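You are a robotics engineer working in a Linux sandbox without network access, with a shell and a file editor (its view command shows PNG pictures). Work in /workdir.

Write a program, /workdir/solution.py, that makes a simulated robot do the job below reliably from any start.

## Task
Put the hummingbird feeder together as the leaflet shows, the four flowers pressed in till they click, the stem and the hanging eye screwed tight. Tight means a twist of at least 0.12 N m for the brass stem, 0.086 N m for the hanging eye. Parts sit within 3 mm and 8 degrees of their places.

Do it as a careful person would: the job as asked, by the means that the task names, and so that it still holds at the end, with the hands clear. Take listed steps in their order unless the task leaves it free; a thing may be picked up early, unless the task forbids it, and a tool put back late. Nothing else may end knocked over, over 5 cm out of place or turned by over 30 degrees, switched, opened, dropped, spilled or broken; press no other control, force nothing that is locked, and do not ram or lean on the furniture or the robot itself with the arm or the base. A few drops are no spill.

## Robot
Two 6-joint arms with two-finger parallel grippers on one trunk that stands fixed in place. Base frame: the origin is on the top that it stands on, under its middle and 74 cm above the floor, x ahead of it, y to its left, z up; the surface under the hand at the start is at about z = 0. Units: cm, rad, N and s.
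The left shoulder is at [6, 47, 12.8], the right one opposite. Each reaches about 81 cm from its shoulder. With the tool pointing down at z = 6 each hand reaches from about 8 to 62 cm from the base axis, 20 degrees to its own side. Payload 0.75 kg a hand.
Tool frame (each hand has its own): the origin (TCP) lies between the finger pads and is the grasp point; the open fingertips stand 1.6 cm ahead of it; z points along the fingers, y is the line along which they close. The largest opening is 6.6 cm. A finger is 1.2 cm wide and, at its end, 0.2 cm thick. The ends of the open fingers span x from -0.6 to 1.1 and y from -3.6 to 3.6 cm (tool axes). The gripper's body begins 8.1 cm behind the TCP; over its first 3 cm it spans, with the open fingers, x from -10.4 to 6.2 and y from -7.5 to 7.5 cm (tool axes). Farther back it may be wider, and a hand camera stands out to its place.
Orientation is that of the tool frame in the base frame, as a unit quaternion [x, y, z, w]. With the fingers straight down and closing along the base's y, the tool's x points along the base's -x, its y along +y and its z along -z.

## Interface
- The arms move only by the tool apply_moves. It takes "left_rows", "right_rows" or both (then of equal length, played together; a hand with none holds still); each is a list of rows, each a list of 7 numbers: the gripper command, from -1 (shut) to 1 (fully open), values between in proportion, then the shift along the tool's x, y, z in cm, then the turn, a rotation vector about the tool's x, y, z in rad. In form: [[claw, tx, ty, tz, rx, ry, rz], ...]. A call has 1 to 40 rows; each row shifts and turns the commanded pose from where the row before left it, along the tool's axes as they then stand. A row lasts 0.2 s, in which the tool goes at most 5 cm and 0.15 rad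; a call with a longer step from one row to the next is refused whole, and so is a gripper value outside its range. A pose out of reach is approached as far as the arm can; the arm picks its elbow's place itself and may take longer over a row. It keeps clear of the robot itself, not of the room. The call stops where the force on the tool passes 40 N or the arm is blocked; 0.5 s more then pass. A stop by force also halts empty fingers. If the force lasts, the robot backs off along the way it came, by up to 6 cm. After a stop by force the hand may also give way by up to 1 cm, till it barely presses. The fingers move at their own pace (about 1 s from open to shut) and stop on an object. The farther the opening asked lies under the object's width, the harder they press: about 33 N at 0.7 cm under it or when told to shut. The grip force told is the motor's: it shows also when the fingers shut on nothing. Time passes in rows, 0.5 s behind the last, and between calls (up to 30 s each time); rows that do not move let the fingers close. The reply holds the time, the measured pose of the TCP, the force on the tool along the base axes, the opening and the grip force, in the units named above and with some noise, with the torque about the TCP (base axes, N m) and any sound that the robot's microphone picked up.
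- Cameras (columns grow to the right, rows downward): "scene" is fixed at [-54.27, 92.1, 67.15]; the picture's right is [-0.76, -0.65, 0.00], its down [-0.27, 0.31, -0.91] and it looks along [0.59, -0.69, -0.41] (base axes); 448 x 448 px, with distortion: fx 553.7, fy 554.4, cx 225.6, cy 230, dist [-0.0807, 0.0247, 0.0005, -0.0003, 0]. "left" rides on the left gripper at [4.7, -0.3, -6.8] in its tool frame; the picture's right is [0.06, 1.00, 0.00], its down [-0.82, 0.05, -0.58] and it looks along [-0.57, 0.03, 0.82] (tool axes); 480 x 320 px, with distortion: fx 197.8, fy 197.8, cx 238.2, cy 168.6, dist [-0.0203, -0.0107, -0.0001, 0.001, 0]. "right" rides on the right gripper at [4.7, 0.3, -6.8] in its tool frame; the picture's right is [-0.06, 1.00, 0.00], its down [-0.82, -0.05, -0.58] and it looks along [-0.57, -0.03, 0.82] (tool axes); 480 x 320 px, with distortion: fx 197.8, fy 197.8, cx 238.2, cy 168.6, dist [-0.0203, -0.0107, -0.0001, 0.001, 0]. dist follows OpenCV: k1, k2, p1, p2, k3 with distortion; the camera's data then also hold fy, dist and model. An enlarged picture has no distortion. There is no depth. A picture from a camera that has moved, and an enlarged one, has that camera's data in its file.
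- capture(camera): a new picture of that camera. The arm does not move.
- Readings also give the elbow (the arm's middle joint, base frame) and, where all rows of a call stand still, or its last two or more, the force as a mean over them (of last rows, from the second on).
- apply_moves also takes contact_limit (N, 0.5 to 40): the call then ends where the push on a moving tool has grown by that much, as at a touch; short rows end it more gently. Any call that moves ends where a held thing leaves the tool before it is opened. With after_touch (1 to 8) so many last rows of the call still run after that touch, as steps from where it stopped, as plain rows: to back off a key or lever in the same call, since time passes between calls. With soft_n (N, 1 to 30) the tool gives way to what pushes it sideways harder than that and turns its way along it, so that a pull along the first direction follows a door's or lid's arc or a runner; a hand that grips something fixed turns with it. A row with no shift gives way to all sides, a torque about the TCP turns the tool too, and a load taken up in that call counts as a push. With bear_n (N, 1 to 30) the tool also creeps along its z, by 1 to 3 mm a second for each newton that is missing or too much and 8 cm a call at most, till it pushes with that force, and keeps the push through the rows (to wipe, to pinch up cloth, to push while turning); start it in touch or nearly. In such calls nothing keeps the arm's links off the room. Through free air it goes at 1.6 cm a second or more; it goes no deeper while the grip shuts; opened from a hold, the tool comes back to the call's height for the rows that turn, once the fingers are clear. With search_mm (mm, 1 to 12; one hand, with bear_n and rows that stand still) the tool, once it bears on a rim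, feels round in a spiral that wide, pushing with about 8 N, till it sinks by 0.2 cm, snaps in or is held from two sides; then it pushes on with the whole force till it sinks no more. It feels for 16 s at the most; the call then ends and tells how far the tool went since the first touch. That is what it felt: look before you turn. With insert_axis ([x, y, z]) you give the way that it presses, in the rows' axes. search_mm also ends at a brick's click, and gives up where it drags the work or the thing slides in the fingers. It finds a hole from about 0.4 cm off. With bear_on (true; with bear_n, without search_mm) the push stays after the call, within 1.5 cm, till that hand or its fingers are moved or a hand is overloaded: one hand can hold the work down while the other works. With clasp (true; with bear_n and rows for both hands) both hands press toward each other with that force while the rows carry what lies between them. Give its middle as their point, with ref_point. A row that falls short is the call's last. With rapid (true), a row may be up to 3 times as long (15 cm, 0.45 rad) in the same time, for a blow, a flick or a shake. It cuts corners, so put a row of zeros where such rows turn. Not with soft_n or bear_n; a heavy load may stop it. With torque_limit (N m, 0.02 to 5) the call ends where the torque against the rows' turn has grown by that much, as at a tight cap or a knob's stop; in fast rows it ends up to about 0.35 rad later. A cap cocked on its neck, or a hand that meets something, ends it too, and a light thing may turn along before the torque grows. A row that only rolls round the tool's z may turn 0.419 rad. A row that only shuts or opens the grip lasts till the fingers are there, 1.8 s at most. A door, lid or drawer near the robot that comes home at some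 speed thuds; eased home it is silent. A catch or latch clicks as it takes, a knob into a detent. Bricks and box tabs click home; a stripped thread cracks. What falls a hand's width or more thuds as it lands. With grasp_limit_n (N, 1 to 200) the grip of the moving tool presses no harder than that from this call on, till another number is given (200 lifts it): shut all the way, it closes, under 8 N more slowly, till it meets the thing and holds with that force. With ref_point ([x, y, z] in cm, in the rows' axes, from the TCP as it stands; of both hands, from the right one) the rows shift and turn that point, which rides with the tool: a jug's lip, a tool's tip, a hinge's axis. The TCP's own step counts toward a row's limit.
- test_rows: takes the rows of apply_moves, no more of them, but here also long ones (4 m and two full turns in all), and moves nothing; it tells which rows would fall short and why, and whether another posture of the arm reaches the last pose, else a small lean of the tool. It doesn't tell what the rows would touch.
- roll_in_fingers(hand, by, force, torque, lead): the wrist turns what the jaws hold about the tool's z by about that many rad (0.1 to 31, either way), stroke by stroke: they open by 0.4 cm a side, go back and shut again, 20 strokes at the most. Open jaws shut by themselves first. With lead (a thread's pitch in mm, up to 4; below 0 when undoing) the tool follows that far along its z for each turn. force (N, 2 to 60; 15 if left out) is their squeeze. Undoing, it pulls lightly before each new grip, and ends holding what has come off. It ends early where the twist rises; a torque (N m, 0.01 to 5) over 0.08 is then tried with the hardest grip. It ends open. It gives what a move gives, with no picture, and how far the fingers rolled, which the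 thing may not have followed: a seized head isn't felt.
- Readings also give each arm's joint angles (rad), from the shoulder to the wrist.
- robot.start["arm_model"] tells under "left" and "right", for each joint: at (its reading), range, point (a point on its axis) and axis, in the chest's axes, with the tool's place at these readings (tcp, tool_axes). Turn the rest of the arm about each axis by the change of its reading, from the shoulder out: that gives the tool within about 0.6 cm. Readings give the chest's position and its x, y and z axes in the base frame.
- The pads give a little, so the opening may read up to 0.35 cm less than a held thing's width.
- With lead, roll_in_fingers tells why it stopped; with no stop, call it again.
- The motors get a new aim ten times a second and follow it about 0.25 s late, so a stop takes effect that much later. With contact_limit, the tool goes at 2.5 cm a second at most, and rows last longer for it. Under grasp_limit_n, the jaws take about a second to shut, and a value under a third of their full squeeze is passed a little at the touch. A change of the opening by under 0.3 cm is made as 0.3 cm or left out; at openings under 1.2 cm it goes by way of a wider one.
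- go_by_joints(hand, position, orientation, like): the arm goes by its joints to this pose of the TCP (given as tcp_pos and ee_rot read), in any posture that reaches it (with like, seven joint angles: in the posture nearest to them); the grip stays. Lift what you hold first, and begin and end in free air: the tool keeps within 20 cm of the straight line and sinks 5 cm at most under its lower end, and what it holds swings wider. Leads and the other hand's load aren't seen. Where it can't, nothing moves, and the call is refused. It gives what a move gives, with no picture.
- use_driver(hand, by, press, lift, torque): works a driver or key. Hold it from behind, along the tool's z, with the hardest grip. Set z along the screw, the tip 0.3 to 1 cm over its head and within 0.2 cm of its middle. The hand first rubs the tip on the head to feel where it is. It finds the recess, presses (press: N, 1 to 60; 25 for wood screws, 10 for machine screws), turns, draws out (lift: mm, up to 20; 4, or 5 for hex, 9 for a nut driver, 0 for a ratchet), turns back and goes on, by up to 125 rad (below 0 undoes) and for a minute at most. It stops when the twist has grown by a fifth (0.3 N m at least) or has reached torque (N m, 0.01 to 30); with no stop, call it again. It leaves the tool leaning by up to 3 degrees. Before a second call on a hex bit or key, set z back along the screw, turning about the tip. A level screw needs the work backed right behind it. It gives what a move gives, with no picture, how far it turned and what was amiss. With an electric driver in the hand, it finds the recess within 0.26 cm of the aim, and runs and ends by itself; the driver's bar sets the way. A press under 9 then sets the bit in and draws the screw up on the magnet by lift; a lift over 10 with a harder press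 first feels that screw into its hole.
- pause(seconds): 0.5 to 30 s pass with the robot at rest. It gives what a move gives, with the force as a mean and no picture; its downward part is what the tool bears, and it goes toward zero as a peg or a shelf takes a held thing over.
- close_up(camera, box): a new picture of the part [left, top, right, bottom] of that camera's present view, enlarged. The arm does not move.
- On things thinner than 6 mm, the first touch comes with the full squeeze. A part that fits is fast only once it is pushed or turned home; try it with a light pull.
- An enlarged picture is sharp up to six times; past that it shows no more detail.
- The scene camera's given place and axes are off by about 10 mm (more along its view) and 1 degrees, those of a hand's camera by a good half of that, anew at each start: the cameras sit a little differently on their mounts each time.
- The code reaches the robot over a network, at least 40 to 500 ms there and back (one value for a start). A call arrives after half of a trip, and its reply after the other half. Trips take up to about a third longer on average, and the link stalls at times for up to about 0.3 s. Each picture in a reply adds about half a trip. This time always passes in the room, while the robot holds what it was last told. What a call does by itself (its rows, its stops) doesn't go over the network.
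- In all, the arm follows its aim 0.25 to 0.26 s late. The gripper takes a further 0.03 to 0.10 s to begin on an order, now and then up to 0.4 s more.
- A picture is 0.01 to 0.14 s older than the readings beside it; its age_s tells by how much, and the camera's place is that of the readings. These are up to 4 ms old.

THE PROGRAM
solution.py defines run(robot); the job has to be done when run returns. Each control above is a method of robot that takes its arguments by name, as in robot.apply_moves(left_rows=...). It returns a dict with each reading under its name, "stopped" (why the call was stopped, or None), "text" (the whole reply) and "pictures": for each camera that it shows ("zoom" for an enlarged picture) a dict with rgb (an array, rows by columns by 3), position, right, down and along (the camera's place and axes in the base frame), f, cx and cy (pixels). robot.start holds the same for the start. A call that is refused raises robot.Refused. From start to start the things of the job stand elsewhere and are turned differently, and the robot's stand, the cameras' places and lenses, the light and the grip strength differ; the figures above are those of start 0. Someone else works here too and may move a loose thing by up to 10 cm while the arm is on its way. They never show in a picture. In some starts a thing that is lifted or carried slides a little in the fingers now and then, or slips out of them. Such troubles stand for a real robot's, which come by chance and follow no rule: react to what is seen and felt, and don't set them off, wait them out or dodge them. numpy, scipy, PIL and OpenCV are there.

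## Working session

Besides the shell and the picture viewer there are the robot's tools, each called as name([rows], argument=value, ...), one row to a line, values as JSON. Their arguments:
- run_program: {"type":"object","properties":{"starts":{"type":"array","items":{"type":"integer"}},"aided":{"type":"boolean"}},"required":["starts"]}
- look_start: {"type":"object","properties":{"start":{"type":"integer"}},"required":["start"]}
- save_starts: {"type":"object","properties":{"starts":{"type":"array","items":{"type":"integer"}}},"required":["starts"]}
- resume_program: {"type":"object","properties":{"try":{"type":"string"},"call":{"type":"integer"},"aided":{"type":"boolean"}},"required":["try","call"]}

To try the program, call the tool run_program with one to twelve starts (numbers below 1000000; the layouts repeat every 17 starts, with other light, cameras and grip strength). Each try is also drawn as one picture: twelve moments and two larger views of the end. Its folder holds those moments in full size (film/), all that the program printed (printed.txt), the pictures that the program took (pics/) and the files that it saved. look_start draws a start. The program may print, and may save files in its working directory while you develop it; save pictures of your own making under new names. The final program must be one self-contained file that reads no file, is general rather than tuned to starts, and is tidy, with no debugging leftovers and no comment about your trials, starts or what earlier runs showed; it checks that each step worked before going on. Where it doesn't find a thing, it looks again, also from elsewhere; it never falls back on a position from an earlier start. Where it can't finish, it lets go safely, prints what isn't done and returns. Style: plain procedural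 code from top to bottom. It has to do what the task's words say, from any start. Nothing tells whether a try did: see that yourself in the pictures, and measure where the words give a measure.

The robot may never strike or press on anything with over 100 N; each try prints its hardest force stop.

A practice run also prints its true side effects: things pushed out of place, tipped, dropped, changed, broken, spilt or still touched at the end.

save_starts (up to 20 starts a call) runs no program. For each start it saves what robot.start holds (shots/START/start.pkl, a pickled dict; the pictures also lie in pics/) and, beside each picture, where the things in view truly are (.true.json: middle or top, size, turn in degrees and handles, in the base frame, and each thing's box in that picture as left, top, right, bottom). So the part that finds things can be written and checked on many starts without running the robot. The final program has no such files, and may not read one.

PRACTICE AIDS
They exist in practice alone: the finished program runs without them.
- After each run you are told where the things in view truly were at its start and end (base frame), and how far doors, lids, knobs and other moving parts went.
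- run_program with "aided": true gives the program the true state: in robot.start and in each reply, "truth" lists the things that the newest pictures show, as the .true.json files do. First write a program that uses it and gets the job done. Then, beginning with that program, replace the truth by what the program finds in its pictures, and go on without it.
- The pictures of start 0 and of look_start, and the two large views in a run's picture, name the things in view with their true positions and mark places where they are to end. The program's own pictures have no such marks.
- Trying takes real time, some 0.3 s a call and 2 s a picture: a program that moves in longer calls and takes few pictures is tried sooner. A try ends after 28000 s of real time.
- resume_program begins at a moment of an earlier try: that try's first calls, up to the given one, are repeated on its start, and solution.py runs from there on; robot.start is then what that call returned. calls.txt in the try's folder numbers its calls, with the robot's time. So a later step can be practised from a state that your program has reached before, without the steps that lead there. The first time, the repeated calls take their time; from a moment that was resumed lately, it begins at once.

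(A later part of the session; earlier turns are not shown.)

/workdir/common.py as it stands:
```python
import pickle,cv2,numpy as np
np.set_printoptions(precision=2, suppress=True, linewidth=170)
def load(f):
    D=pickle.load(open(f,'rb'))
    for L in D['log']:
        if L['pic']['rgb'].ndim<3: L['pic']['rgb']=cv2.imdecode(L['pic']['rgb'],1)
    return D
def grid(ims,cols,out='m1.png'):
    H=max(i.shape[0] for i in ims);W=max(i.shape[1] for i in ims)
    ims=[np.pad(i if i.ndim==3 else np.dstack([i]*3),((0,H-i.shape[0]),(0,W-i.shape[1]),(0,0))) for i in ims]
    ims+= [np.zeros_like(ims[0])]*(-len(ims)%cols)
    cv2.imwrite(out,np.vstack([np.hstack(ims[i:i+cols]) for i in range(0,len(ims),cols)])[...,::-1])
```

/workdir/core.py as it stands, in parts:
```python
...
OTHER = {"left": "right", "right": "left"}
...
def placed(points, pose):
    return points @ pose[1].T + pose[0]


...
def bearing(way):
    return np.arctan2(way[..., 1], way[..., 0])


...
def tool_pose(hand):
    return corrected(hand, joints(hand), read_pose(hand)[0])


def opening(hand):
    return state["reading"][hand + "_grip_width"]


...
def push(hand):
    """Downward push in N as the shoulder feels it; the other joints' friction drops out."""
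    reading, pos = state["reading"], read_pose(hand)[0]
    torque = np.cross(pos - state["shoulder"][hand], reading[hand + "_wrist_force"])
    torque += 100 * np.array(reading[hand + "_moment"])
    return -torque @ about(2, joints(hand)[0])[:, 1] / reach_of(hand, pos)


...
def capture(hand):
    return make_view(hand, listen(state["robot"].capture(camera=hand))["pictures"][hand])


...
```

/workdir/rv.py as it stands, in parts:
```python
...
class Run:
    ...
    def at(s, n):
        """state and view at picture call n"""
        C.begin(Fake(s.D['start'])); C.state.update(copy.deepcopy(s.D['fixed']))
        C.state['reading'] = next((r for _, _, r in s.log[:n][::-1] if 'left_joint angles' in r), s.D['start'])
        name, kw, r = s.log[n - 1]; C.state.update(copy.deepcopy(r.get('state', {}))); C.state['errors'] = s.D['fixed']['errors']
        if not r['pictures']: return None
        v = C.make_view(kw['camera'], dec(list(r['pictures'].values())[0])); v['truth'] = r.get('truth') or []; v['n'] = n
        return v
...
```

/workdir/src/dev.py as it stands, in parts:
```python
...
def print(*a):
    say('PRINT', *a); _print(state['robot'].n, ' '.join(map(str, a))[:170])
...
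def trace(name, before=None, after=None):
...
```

View /workdir/m1.png

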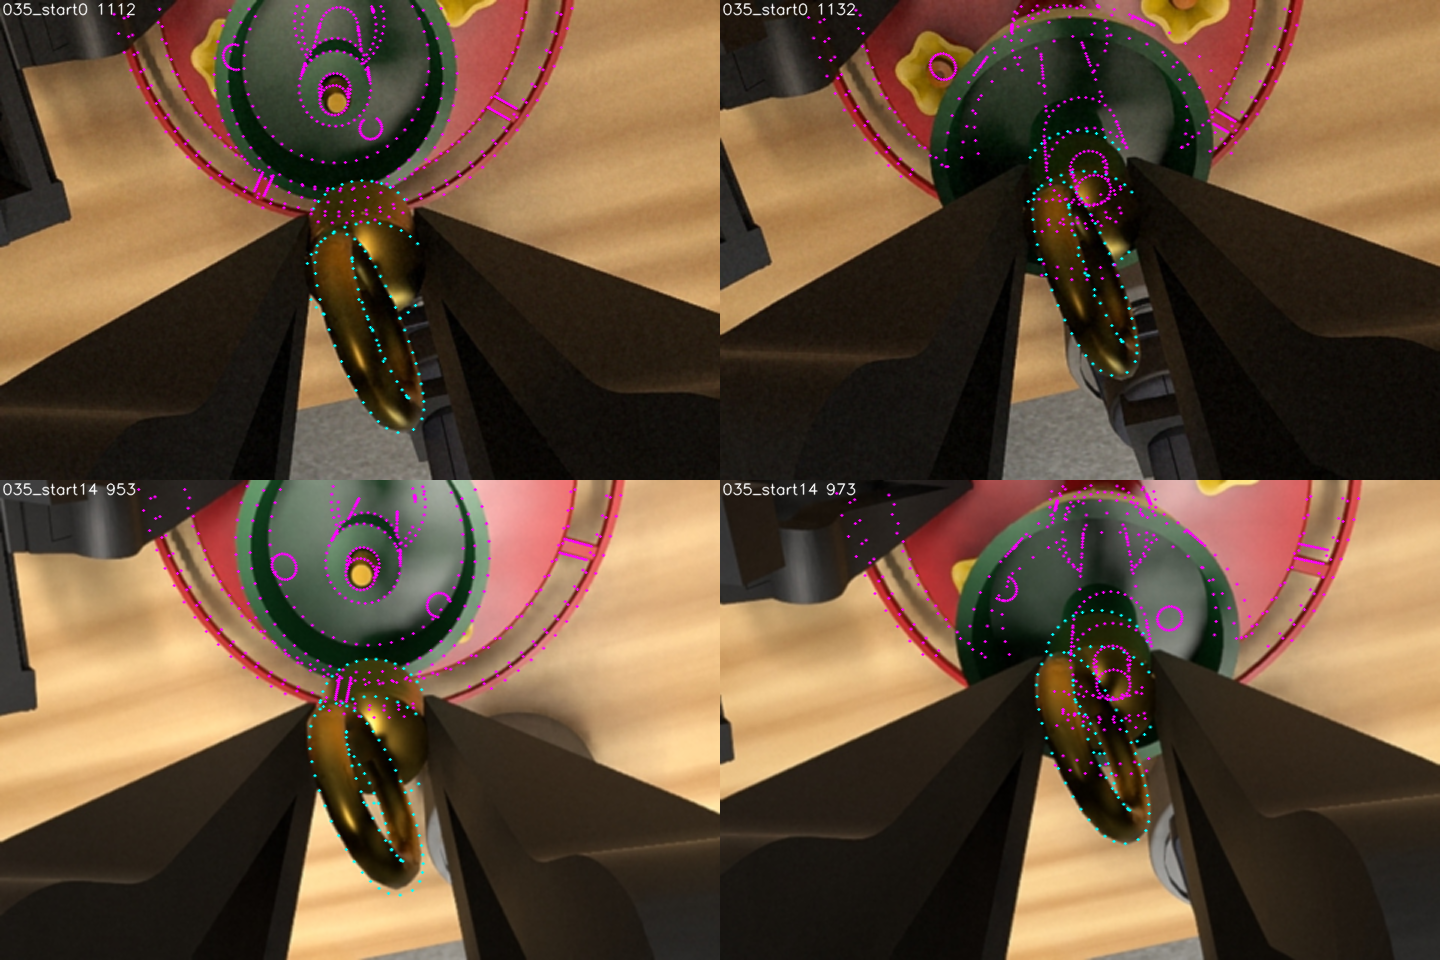

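```bash
cd /workdir && cat > q5.py <<'E'
from rv import *
import re
for name in sys.argv[1:]:
    R=Run(name); T=open('runs/%s/trace.txt'%name).read().splitlines()
    a=[int(l.split()[0]) for l in T if 'tighten_stem' in l][0]; b=[int(l.split()[0]) for l in T if 'fit_moat' in l][0]
    print(name); on=False
    for n in range(a,b):
        nm,kw,r=R.log[n-1]
        if 'grasp_limit_n' in kw: on=True; h=[h for h in C.HANDS if h+'_rows' in kw][0]
        if on:
            R.at(n); p=C.tool_pose(h); o=C.OTHER[h]
            print('  ',n,'yaw %.2f w %.2f g %.0f'%(C.bearing(p[1][:,1]),C.opening(h),r[h+'_grasp_force']),C.placed(C.TIP+[.55,0,0],p).round(2),'M',r[h+'_moment'],'F',r[h+'_wrist_force'],'| other %.0f'%C.push(o),C.placed(C.TIP,C.tool_pose(o)).round(2)[:2])
            if C.opening(h)>4: break
E
python3 q5.py 035_start{0,14,15,1,3} | sed -E 's/ +/ /g; s/\[ /[/g; s/ \]/]/g'
```

```text
035_start0
 955 yaw -2.89 w 2.70 g 33 [18.27 0.77 5.12] M [-0.16, 0.06, -0.04] F [-3.0, -10.4, 3.4] | other 22 [21.89 3.99]
 956 yaw -2.98 w 2.54 g 33 [18.27 1.04 5.04] M [-0.21, 0.29, 0.23] F [1.9, 0.4, 4.0] | other 23 [21.9 4.01]
 957 yaw -3.08 w 2.54 g 33 [18.3 1.07 5.04] M [-0.2, 0.44, 0.24] F [2.8, 2.4, 3.6] | other 22 [21.93 4.02]
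 958 yaw 3.10 w 2.54 g 33 [18.3 1.12 5.02] M [-0.24, 0.3, 0.26] F [2.1, 2.2, 2.9] | other 23 [21.99 4.01]
 959 yaw 3.01 w 2.55 g 33 [18.29 1.18 5.] M [-0.45, 0.22, 0.22] F [3.0, 7.8, 3.5] | other 22 [22. 4.]
 960 yaw 2.90 w 2.56 g 33 [18.29 1.26 4.99] M [-0.41, 0.12, 0.11] F [3.5, 10.4, 3.3] | other 22 [22.02 3.98]
 961 yaw 2.90 w 4.56 g 0 [18.24 1.14 4.87] M [0.05, -0.1, 0.11] F [-0.4, 3.9, 0.8] | other 23 [22.02 3.97]
035_start14
 814 yaw -2.86 w 2.74 g 33 [17.35 2.59 5.25] M [0.01, -0.14, -0.16] F [-5.2, -12.9, 2.0] | other 18 [19.61 6.64]
 815 yaw -2.95 w 2.72 g 34 [17.34 2.77 5.17] M [-0.29, 0.23, 0.19] F [4.1, 1.9, 4.7] | other 21 [19.63 6.65]
 816 yaw -3.05 w 2.68 g 33 [17.37 2.88 5.17] M [-0.26, 0.19, 0.27] F [3.4, 5.9, 3.3] | other 20 [19.64 6.66]
 817 yaw 3.12 w 2.56 g 32 [17.41 3.07 5.19] M [-0.16, 0.18, 0.11] F [5.4, 13.1, 1.4] | other 18 [19.65 6.64]
 818 yaw 3.02 w 2.54 g 33 [17.47 3.06 5.2] M [-0.22, 0.22, 0.11] F [6.2, 13.7, 0.7] | other 19 [19.65 6.63]
 819 yaw 2.93 w 2.54 g 33 [17.45 3.06 5.17] M [-0.21, 0.2, 0.13] F [6.2, 13.9, 0.9] | other 18 [19.65 6.61]
 820 yaw 2.83 w 2.54 g 33 [17.37 3.01 5.17] M [0.11, 0.11, 0.07] F [5.0, 11.6, 0.2] | other 16 [19.63 6.55]
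 821 yaw 2.74 w 2.54 g 33 [17.15 2.8 5.19] M [0.46, 0.08, 0.18] F [2.3, -1.5, 0.4] | other 16 [19.4 6.4]
 822 yaw 2.73 w 4.64 g 0 [17.14 2.71 5.13] M [0.26, 0.08, 0.04] F [1.7, -4.7, -0.8] | other 16 [19.4 6.41]
035_start15
 735 yaw -2.95 w 2.76 g 20 [21.38 0.78 4.94] M [-0.27, 0.18, 0.26] F [2.1, 2.1, 7.7] | other 21 [24.91 4.37]
 736 yaw -3.04 w 2.75 g 20 [21.39 0.84 4.85] M [-0.19, 0.28, 0.42] F [4.1, 8.6, 4.3] | other 20 [24.93 4.37]
 737 yaw 3.14 w 2.72 g 20 [21.4 0.84 4.79] M [-0.15, 0.38, 0.28] F [3.9, 9.8, 2.5] | other 21 [24.95 4.36]
 738 yaw 3.03 w 2.66 g 20 [21.41 0.84 4.72] M [-0.32, 0.22, 0.22] F [3.8, 9.3, 2.9] | other 21 [24.95 4.35]
 739 yaw 2.94 w 2.58 g 20 [21.45 0.81 4.65] M [-0.29, 0.31, 0.1] F [3.7, 10.9, 2.5] | other 21 [24.96 4.34]
 740 yaw 2.85 w 2.57 g 20 [21.43 0.82 4.66] M [0.03, 0.06, 0.18] F [2.6, 7.2, 0.0] | other 21 [24.97 4.32]
 741 yaw 2.76 w 2.57 g 20 [21.38 0.82 4.68] M [0.38, -0.1, 0.2] F [2.1, 3.6, -2.2] | other 20 [24.95 4.3]
 742 yaw 2.66 w 2.66 g 20 [21.26 0.65 4.66] M [0.41, -0.02, 0.32] F [2.1, -5.3, -2.1] | other 19 [24.89 4.22]
 743 yaw 2.57 w 2.71 g 20 [21.17 0.56 4.69] M [0.2, 0.02, 0.29] F [-0.4, -7.8, -1.0] | other 20 [24.88 4.21]
 744 yaw 2.55 w 4.61 g 0 [21.08 0.55 4.64] M [0.26, -0.01, 0.21] F [-1.9, -9.4, -0.8] | other 20 [24.88 4.21]
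035_start1
 650 yaw -2.92 w 2.74 g 33 [19.23 -0.67 5.64] M [-0.18, -0.01, 0.15] F [-0.7, -3.0, 7.8] | other 19 [21.91 3.57]
 651 yaw -3.01 w 2.74 g 33 [19.24 -0.51 5.51] M [-0.32, 0.36, 0.34] F [2.8, -2.3, 9.7] | other 20 [21.92 3.57]
 652 yaw -3.10 w 2.72 g 33 [19.26 -0.37 5.45] M [-0.26, 0.24, 0.28] F [3.5, 1.4, 5.9] | other 20 [21.93 3.57]
 653 yaw 3.07 w 2.56 g 33 [19.36 -0.13 5.42] M [-0.16, 0.22, 0.14] F [5.2, 11.0, 2.9] | other 19 [21.94 3.57]
 654 yaw 2.97 w 2.54 g 33 [19.41 -0.11 5.39] M [-0.29, 0.27, 0.11] F [4.6, 10.1, 3.2] | other 21 [21.94 3.56]
 655 yaw 2.87 w 2.54 g 32 [19.46 -0.1 5.37] M [-0.42, 0.14, 0.07] F [4.9, 10.5, 3.3] | other 19 [21.95 3.55]
 656 yaw 2.77 w 2.54 g 33 [19.42 -0.19 5.36] M [0.58, 0.03, 0.15] F [5.3, 3.7, 0.1] | other 18 [21.95 3.49]
 657 yaw 2.69 w 2.56 g 33 [19.22 -0.36 5.34] M [0.5, 0.02, 0.29] F [3.3, 2.5, -0.3] | other 17 [21.85 3.34]
 658 yaw 2.67 w 4.64 g 0 [19.14 -0.38 5.33] M [0.3, 0.08, 0.14] F [0.9, 2.0, 0.3] | other 18 [21.85 3.34]
035_start3
 557 yaw -2.93 w 2.67 g 33 [19.85 -0.66 5.22] M [-0.2, 0.03, 0.13] F [1.3, 2.7, 6.9] | other 22 [23.54 2.69]
 558 yaw -3.04 w 2.57 g 33 [19.89 -0.64 5.16] M [-0.04, 0.16, 0.04] F [4.0, 8.0, 3.9] | other 23 [23.55 2.68]
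 559 yaw -3.13 w 2.54 g 32 [19.91 -0.6 5.13] M [-0.11, 0.3, 0.34] F [4.2, 7.3, 4.2] | other 22 [23.57 2.68]
 560 yaw 3.06 w 2.54 g 33 [19.92 -0.54 5.11] M [-0.2, 0.2, 0.35] F [4.2, 7.2, 3.5] | other 22 [23.57 2.67]
 561 yaw 2.97 w 2.54 g 33 [19.93 -0.52 5.1] M [-0.37, 0.22, 0.24] F [4.9, 9.2, 4.0] | other 22 [23.58 2.65]
 562 yaw 2.87 w 2.57 g 32 [19.93 -0.51 5.08] M [-0.4, 0.21, 0.25] F [4.7, 11.4, 4.3] | other 23 [23.59 2.64]
 563 yaw 2.85 w 4.55 g 0 [19.87 -0.65 4.95] M [0.25, 0.0, -0.06] F [2.9, 6.8, -0.2] | other 23 [23.59 2.63]
```

```bash
cd /workdir && grep -n "torque grew" -A1 runs/035_start1/trace.txt | sed -E 's/ +/ /g' | cut -c1-120; cp solution.py sol_035.py; cat > solution.py <<'E'
import numpy as np
def run(robot):
    def yaws():
        T = robot.capture(camera='right')['truth']
        y = {k: t['yaw'] for t in T for k in ('cover', 'stem', 'eye') if k in t['name']}
        w = lambda a: (a + 180) % 360 - 180
        return 'c %.0f s %.0f e %.0f' % (y.get('cover', np.nan), w(y.get('stem', np.nan) - y.get('cover', np.nan)), w(y.get('eye', np.nan) - y.get('stem', np.nan)))
    print(yaws()); big = True; total = 0; hi = 0
    for i in range(45):
        step = 0.12 if big else 0.035
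        r = robot.apply_moves(right_rows=[[-1, 0, 0, 0, 0, 0, step]] + [[-1, 0, 0, 0, 0, 0, 0]] * 6, ref_point=[0.3, 0, 0]); total += step
        ms = [r['right_moment'][2]] + [robot.pause(seconds=0.5)['right_moment'][2] for _ in range(0 if big else 2)]
        if ms[0] > 0.095: big = False
        print('%.0f' % np.degrees(total), ms, 'q %.3f w %.2f' % (r['right_joint angles'][6], r['right_grip_width']), yaws() if not big or i % 4 == 0 else '')
        hi += np.mean(ms) > 0.3
        if hi > 1 or r['stopped']: break
    r = robot.apply_moves(right_rows=[[0.2, 0, 0, 0, 0, 0, 0]]); print(r['right_moment'], yaws())
E
```

```text
143: 602 931 stopped: stopped in row 8 (right hand): the torque grew by the amount asked; the commanded pose is 
144- 602 934 roll: q5 -1.40 Mz -0.09 R tip [18.98 -0.38 10.32] push 2.0 w 1.30 other 3
--
147: 628 958 stopped: stopped in row 3 (right hand): the torque grew by the amount asked; the commanded pose is 
148- 628 959 roll: q5 -2.25 Mz -0.06 R tip [18.9 -0.7 10. ] push 0.9 w 1.31 other 2
--
232:1125 1610 stopped: stopped in row 13 (right hand): the torque grew by the amount asked; the commanded pose is
233-1125 1613 roll: q5 -0.20 Mz -0.16 R tip [17.24 0.33 15.75] push 3.2 w 1.75 other -0
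--
236:1153 1640 stopped: stopped in row 3 (right hand): the torque grew by the amount asked; the commanded pose is 
237-1153 1641 roll: q5 -0.92 Mz -0.18 R tip [17.2 0.1 15.36] push 1.7 w 1.75 other -0
```

resume_program(try="035_start1", call=1124, aided=true)

```text
start 1: the program ran to its end; ended at 1776 s after 148 calls; force stops 0; side effects: hf cover is still touched; hf moat is still touched; picture: runs/036_start1/film.png
truly, at the start (base frame, cm): nectar dish middle [22.9, -6.8, 3.0], turned 40.0 degrees; feeder cover middle [23.4, 26.4, 1.4], turned 143.0 degrees; ant moat middle [39.9, -22.1, 1.0], turned -90.0 degrees; feeder flower middle [41.9, -15.5, 1.1], turned -153.0 degrees; feeder flower middle [39.6, -38.4, 1.1], turned -109.0 degrees; feeder flower middle [49.8, -28.4, 1.1], turned -20.0 degrees; brass stem middle [29.4, -30.5, 7.3], turned 97.0 degrees; hanging eye middle [39.8, -9.4, 0.7], turned -58.0 degrees; small drying block middle [27.1, -34.9, 1.3], turned -83.0 degrees
truly, at the end (base frame, cm): nectar dish middle [17.2, 0.6, 3.0], turned -80.0 degrees; feeder cover middle [17.2, 0.7, 3.5], turned 167.0 degrees; ant moat middle [17.2, 0.7, 14.3], turned 7.0 degrees; feeder flower middle [21.8, -0.4, 3.4], turned -154.0 degrees; feeder flower middle [12.7, 1.8, 3.4], turned 70.0 degrees; feeder flower middle [16.1, -3.9, 3.4], turned -47.0 degrees; feeder flower middle [18.3, 5.3, 3.4], turned 10.0 degrees; brass stem middle [17.2, 0.7, 10.5], turned -150.0 degrees; hanging eye middle [17.2, 0.7, 17.5], turned -120.0 degrees; feeder leaflet middle [57.9, -0.8, 13.3], turned -85.0 degrees; small drying block middle [27.2, -34.8, 1.3], turned -83.0 degrees
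c 169 s 143 e 72
7 [0.01] q -1.717 w 1.75 c 169 s 142 e 67
14 [0.0] q -1.599 w 1.75 
21 [0.01] q -1.475 w 1.75 
28 [0.02] q -1.356 w 1.75 
34 [0.05] q -1.232 w 1.75 c 169 s 115 e 66
41 [0.02] q -1.115 w 1.75 
48 [0.09] q -0.997 w 1.75 
55 [0.03] q -0.880 w 1.75 
62 [0.06] q -0.757 w 1.75 c 169 s 88 e 65
69 [0.05] q -0.641 w 1.75 
76 [0.06] q -0.517 w 1.75 
83 [0.07] q -0.400 w 1.75 
89 [0.11] q -0.283 w 1.75 c 169 s 75 e 51
91 [0.11, 0.1, 0.07] q -0.248 w 1.75 c 169 s 73 e 51
93 [0.14, 0.09, 0.07] q -0.215 w 1.75 c 169 s 72 e 50
95 [0.09, 0.11, 0.09] q -0.182 w 1.75 c 168 s 72 e 49
97 [0.16, 0.11, 0.09] q -0.148 w 1.75 c 168 s 71 e 48
99 [0.12, 0.1, 0.08] q -0.112 w 1.75 c 168 s 70 e 47
101 [0.11, 0.09, 0.04] q -0.079 w 1.75 c 168 s 68 e 47
103 [0.11, 0.09, 0.09] q -0.047 w 1.75 c 168 s 67 e 47
105 [0.12, 0.09, 0.09] q -0.009 w 1.75 c 168 s 66 e 46
107 [0.17, 0.1, 0.09] q 0.028 w 1.75 c 168 s 65 e 45
109 [0.13, 0.1, 0.08] q 0.063 w 1.75 c 168 s 64 e 44
111 [0.09, 0.11, 0.09] q 0.099 w 1.75 c 168 s 62 e 44
113 [0.12, 0.1, 0.11] q 0.126 w 1.75 c 168 s 62 e 42
115 [0.12, 0.09, 0.1] q 0.162 w 1.75 c 168 s 60 e 42
117 [0.15, 0.13, 0.08] q 0.195 w 1.75 c 168 s 59 e 42
119 [0.18, 0.13, 0.07] q 0.230 w 1.75 c 168 s 58 e 41
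121 [0.17, 0.12, 0.09] q 0.265 w 1.75 c 168 s 57 e 40
123 [0.22, 0.17, 0.15] q 0.302 w 1.75 c 168 s 56 e 39
125 [0.23, 0.13, 0.13] q 0.337 w 1.76 c 167 s 56 e 39
127 [0.17, 0.12, 0.1] q 0.372 w 1.76 c 167 s 55 e 38
129 [0.16, 0.12, 0.1] q 0.407 w 1.76 c 167 s 53 e 38
131 [0.16, 0.1, 0.07] q 0.442 w 1.76 c 167 s 52 e 37
133 [0.22, 0.15, 0.16] q 0.473 w 1.76 c 167 s 51 e 36
136 [0.15, 0.15, 0.12] q 0.508 w 1.76 c 167 s 50 e 36
138 [0.15, 0.11, 0.12] q 0.543 w 1.76 c 167 s 49 e 35
140 [0.22, 0.13, 0.15] q 0.576 w 1.76 c 167 s 48 e 34
142 [0.2, 0.17, 0.14] q 0.614 w 1.76 c 167 s 47 e 33
144 [0.17, 0.17, 0.1] q 0.651 w 1.78 c 167 s 46 e 33
146 [0.21, 0.15, 0.14] q 0.682 w 1.78 c 167 s 46 e 32
148 [0.2, 0.18, 0.14] q 0.721 w 1.78 c 167 s 45 e 31
150 [0.23, 0.18, 0.18] q 0.749 w 1.78 c 167 s 44 e 31
152 [0.18, 0.13, 0.13] q 0.792 w 1.82 c 167 s 43 e 31
154 [0.22, 0.15, 0.16] q 0.827 w 1.82 c 167 s 43 e 30
[0.17, -0.11, -0.03] c 167 s 43 e 30
```

```bash
cd /workdir && ./build.sh && wc -l src/*.py solution.py && cat build.sh && cat src/a_head.py
```

```text
    86 src/a_head.py
   227 src/b_arm.py
   169 src/c_pictures.py
   108 src/d_shapes.py
    86 src/dev.py
   142 src/e_fitting.py
   136 src/f_calibration.py
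   194 src/g_finding.py
   146 src/h_room.py
   295 src/i_handling.py
   380 src/j_assembly.py
   109 src/z_run.py
  2078 solution.py
  4156 total
#!/bin/bash
# ./build.sh [extra.py]  -> dev build; ./build.sh final -> final build
cd /workdir
if [ "$1" = final ]; then cat src/[a-z]_*.py > solution.py; else cat src/[a-z]_*.py $1 src/dev.py > solution.py; fi
cat src/[a-z]_*.py > core.py
python3 -m py_compile solution.py
"""Put the hummingbird feeder together: dish, cover, four flowers, stem, moat, eye.

Lengths are in cm. A pose is a pair (position, rotation matrix) in the base frame; a part's
frame has its origin in the middle of its foot and z along its axis.
"""
from collections import namedtuple
from contextlib import suppress
from functools import cache, partial

import cv2
import numpy as np
from scipy.linalg import block_diag
from scipy.ndimage import distance_transform_edt, map_coordinates
from scipy.optimize import least_squares
from scipy.spatial import KDTree
from scipy.spatial.transform import Rotation

HANDS = ("left", "right")
OTHER = {"left": "right", "right": "left"}
SIDE = {"left": 1.0, "right": -1.0}
UP = np.array([0.0, 0.0, 1.0])
state = {}


class Trouble(Exception):
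    """A step did not work."""


def unit(v):
    return v / np.linalg.norm(v, axis=-1, keepdims=True)


def turn(vector):
    """Rotation matrix (or matrices) of a rotation vector."""
    return Rotation.from_rotvec(vector).as_matrix()


def about(axis, angle):
    return turn(np.multiply.outer(angle, np.eye(3)[axis]))


def turn_between(rot_a, rot_b):
    """Rotation vector, in the base frame, that takes rot_a to rot_b."""
    return Rotation.from_matrix(rot_b @ rot_a.T).as_rotvec()


def compose(a, b):
    return a[0] + a[1] @ b[0], a[1] @ b[1]


def inverse(a):
    return -a[1].T @ a[0], a[1].T


def placed(points, pose):
    return points @ pose[1].T + pose[0]


def heading(yaw):
    return about(2, yaw)[..., 0]


def bearing(way):
    return np.arctan2(way[..., 1], way[..., 0])


def wrapped(angle):
    return (angle + np.pi) % (2 * np.pi) - np.pi


def shifted(pose, by):
    return pose[0] + by, pose[1]


def tipped(pose):
    return np.arccos(np.clip(pose[1][2, 2], -1, 1))


def pointing_down(yaw, lean=(0.0, 0.0)):
    """Tool rotation with the camera facing `yaw` and the fingers leaning toward `lean` (rad)."""
    return turn([lean[1], -lean[0], 0.0]) @ tilted(yaw, 0.0)


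def tilted(yaw, tilt):
    """Tool rotation (or many) with the camera facing `yaw` and the fingers leaning that way by `tilt`."""
    return about(2, yaw) @ about(1, np.pi - tilt)
```

```bash
cd /workdir && cat src/b_arm.py
```

```text
# ---------------------------------------------------------------- arms

UPPER_ARM, UPPER_ARM_BEND, FOREARM, WRIST_TO_TCP = 30.594, 0.1974, 30.0, 19.97
JOINT_LOW = np.array([-3.0, -1.75, 0.15, -2.0, 0.3, -2.95])
JOINT_HIGH = np.array([3.0, 1.18, 3.0, 2.0, 2.16, 2.95])
FULL_OPENING = 6.6
SHOULDER_SAG = 0.0008  # rad for each cm of reach
SHOULDER_GIVE = 0.001  # rad for each N
JOG = np.array([0.008, 0, -0.014, -0.02, 0.022, 0.02])  # frees the joints and hardly moves the TCP


def forward(hand, q):
    """TCP position, tool rotation and elbow position at joint angles q (one set or many)."""
    waist = about(2, q[..., 0])
    elbow = state["shoulder"][hand] + UPPER_ARM * (waist @ about(1, q[..., 1] + UPPER_ARM_BEND))[..., 2]
    forearm = waist @ about(1, q[..., 1] + q[..., 2])
    rot = forearm @ about(2, q[..., 3]) @ about(1, q[..., 4]) @ about(2, q[..., 5])
    return elbow + FOREARM * forearm[..., 2] + WRIST_TO_TCP * rot[..., 2], rot, elbow


def joints_for(hand, pos, rot):
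    """Joint readings that truly put the tool at this pose (or these poses); nan if out of reach."""
    wrist = pos - WRIST_TO_TCP * rot[..., 2] - state["shoulder"][hand]
    span = np.linalg.norm(wrist, axis=-1)
    waist = np.arctan2(wrist[..., 1], wrist[..., 0])
    slope = np.arccos(wrist[..., 2] / span)
    reach = np.clip(span, 1.0, UPPER_ARM + FOREARM - 1e-6)
    upper = slope - np.arccos((reach ** 2 + UPPER_ARM ** 2 - FOREARM ** 2) / (2 * reach * UPPER_ARM))
    lower = slope + np.arccos((reach ** 2 + FOREARM ** 2 - UPPER_ARM ** 2) / (2 * reach * FOREARM))
    m = np.swapaxes(about(2, waist) @ about(1, lower), -1, -2) @ rot
    q = np.stack([waist, upper - UPPER_ARM_BEND, lower - upper + UPPER_ARM_BEND,
                  np.arctan2(m[..., 1, 2], m[..., 0, 2]), np.arccos(np.clip(m[..., 2, 2], -1, 1)),
                  np.arctan2(m[..., 2, 1], -m[..., 2, 0])], axis=-1)
    return np.where((span > reach)[..., None], np.nan, q - state["errors"][hand][:6])


def reachable(hand, q):
    if np.isnan(q).any():
        raise Trouble("a pose is out of the %s arm's reach" % hand)
    return q


def joints(hand):
    """Joint readings, signed so that both arms count alike."""
    flip = -SIDE[hand]
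    return np.delete(state["reading"][hand + "_joint angles"], 2) * [flip, 1, 1, flip, 1, flip]


def aimed_joints(hand):
    return joints_for(hand, *state["aim"][hand]) + state["errors"][hand][:6]


def read_pose(hand):
    return np.array(state["reading"][hand + "_tcp_pos"], float), forward(hand, joints(hand))[1]


def corrected(hand, q, tcp):
    """Where the tool truly is: the reading, corrected by the calibrated joint offsets."""
    pos, rot, _ = forward(hand, q + state["errors"][hand][:6])
    return pos + tcp - forward(hand, q)[0], rot


def tool_pose(hand):
    return corrected(hand, joints(hand), read_pose(hand)[0])


def opening(hand):
    return state["reading"][hand + "_grip_width"]


def reach_of(hand, pos):
    return np.linalg.norm((pos - state["shoulder"][hand])[..., :2], axis=-1)


def push(hand):
    """Downward push in N as the shoulder feels it; the other joints' friction drops out."""
    reading, pos = state["reading"], read_pose(hand)[0]
    torque = np.cross(pos - state["shoulder"][hand], reading[hand + "_wrist_force"])
    torque += 100 * np.array(reading[hand + "_moment"])
    return -torque @ about(2, joints(hand)[0])[:, 1] / reach_of(hand, pos)


def listen(reply):
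    state["heard"] += [line for line in reply["text"].splitlines() if line.startswith("heard")]
    return reply


def play(hand, aims, rest=1, **options):
    """Command the tool through a list of poses; returns why it was stopped, if it was."""
    poses, claw = [state["aim"][hand], *aims], 2 * state["claw"][hand] / FULL_OPENING - 1
    poses += poses[-1:] * rest
    rows = [[claw, *(a[1].T @ (b[0] - a[0])), *(a[1].T @ turn_between(a[1], b[1]))] for a, b in zip(poses, poses[1:])]
    for first in range(0, len(rows), 40):
        batch = np.array(rows[first:first + 40], float).tolist()
        state["reading"] = listen(state["robot"].apply_moves(**{hand + "_rows": batch}, **options))
        state["aim"][hand] = poses[first + len(batch)]
        if state["reading"]["stopped"]:
            state["aim"] = {each: read_pose(each) for each in HANDS}
            return state["reading"]["stopped"]
    return None


def between(start, end, step, swing=0.12):
    """Evenly spaced poses on the straight way from one pose to another."""
    shift, spin = end[0] - start[0], turn_between(start[1], end[1])
    count = int(np.ceil(max(np.linalg.norm(shift) / step, np.linalg.norm(spin) / swing, 1e-6)))
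    return [(start[0] + shift * i / count, turn(spin * i / count) @ start[1]) for i in range(1, count + 1)]


def drive(hand, route, rest=1, **options):
    """Command the arm through a list of joint angles."""
    aims = [state["aim"][hand]]
    for pose in zip(*forward(hand, reachable(hand, np.array(route)))[:2]):
        aims += between(aims[-1], pose, 4.0, 0.145)
    stopped = play(hand, aims[1:], rest, **options)
    if stopped:
        raise Trouble("the %s arm was stopped: %s" % (hand, stopped))


def with_lag(hand, route, lag):
    """Commands for a route: the joints trail them, and the shoulder much more so when it lifts."""
    lag = np.tile(lag, (len(route), 1))
    lifting = np.diff(route[:, 1], prepend=joints(hand)[1]) < 0
    sag = -SHOULDER_SAG * reach_of(hand, forward(hand, route)[0])
    lag[:, 1] = np.where(lifting, np.minimum(lag[:, 1], sag), np.maximum(lag[:, 1], -0.006))
    return route + lag


def straight(hand, start, goal, step=1.5):
    """Joint angles along the straight way between two true poses."""
    return reachable(hand, joints_for(hand, *map(np.array, zip(*between(start, goal, step)))))


def go(hand, goal, step=1.5):
    drive(hand, with_lag(hand, straight(hand, tool_pose(hand), goal, step), aimed_joints(hand) - joints(hand)))


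def raised(hand, pose, by):
    """The pose that the shoulder alone lifts this one to."""
    q = reachable(hand, joints_for(hand, *pose)) + state["errors"][hand][:6]
    q[1] -= by / reach_of(hand, pose[0])
    return forward(hand, q)[:2]


def landing(hand, point, height):
    """The pose that the shoulder alone takes the tool to, for a point of it to be at this height."""
    pos, rot = tool_pose(hand)
    shoulder, waist = state["shoulder"][hand], about(2, joints(hand)[0] + state["errors"][hand][0])
    outward, _, up = (pos + rot @ point - shoulder) @ waist
    swing = turn(waist[:, 1] * (np.arctan2(up, outward) - np.arcsin((height - shoulder[2]) / np.hypot(up, outward))))
    return shoulder + swing @ (pos - shoulder), swing @ rot


def settle(hand, goal, point, within=0.07):
    """Set all joints but the shoulder so that a point of the tool will land on its goal. The joints stick,
    so each try jogs them loose and lets them arrive from the same side."""
    target = goal[0] + goal[1] @ point
    for attempt in range(14):
        pos, rot = landing(hand, point, target[2])
        off = joints_for(hand, *goal) - joints_for(hand, pos, rot)
        off[1] = 0
        if np.linalg.norm(pos + rot @ point - target) < within * (1 + attempt / 10) and abs(off).max() < 0.02:
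            return
        if attempt:
            state["trail"][hand] += off / min(attempt, 2)
        aim = joints(hand) + off + state["trail"][hand]
        aim[1] = aimed_joints(hand)[1]
        drive(hand, [aim + JOG, aim + JOG, aim])


def sink(hand, point, height, limit, step=0.15):
    """Lower a point of the tool by the shoulder alone, which keeps it from straying.
    False if the hand bears with limit N before it is at that height."""
    for _ in range(50):
        pos, rot = tool_pose(hand)
        gap = (pos + rot @ point)[2] - height
        if gap < 0.07 or push(hand) >= limit:
            break
        aim = aimed_joints(hand)
        aim[1] = max(aim[1], joints(hand)[1] - 0.008) + min(step, max(0.7 * gap, 0.1)) / reach_of(hand, pos)
        drive(hand, [aim])
    return gap < 0.07


def set_claw(hand, width, **options):
    state["claw"][hand] = float(np.clip(width, 0, FULL_OPENING))
    play(hand, [], **options)


def roll(hand, angle, point, step=0.4, **options):
    """Roll the wrist about a point of the tool; returns why it was stopped, if it was."""
    pos, rot = state["aim"][hand]
    rots = rot @ about(2, np.linspace(0, angle, int(abs(angle) / step) + 2)[1:])
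    stopped = play(hand, [(pos, r) for r in rots], ref_point=list(map(float, point)), **options)
    if not stopped:
        state["aim"][hand] = pos + (rot - rots[-1]) @ point, rots[-1]
    return stopped


def bear(hand, force):
    """Set the shoulder to push down with about this many N; its friction holds it between -5 and 4."""
    aim = aimed_joints(hand)
    aim[1] += np.clip(force - push(hand), -25, 15) * SHOULDER_GIVE
    drive(hand, [aim], rest=0)


def sweep(hand, q_from, q_to):
    """Joint angles along an arc round the shoulder, with height and reach changing evenly."""
    ends = forward(hand, np.array([q_from, q_to]) + state["errors"][hand][:6])[0] - state["shoulder"][hand]
    angle, reach = np.arctan2(ends[:, 1], ends[:, 0]), np.hypot(ends[:, 0], ends[:, 1])
    length = np.linalg.norm([np.ptp(angle) * reach.max(), np.ptp(reach), np.ptp(ends[:, 2])])
    change = q_to - q_from
    swing = abs(change[[0, 3, 5]]).sum() + abs(change[[1, 2, 4]].sum())
    count = int(max(length / 2.0, swing / 0.09)) + 2
    share = (1 - np.cos(np.linspace(0, np.pi, count + 1))) / 2
    plain = q_from + np.outer(share, change)
    rot = forward(hand, plain + state["errors"][hand][:6])[1]
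    angle, reach, height = (np.interp(share, [0, 1], v) for v in (angle, reach, ends[:, 2]))
    pos = np.column_stack([reach * np.cos(angle), reach * np.sin(angle), height]) + state["shoulder"][hand]
    route = joints_for(hand, pos, rot)[1:]
    return route if ((route > JOINT_LOW - 0.05) & (route < JOINT_HIGH + 0.05)).all() else plain[1:]


def follow(hand, route):
    drive(hand, with_lag(hand, route, np.zeros(6)), rest=2)
```

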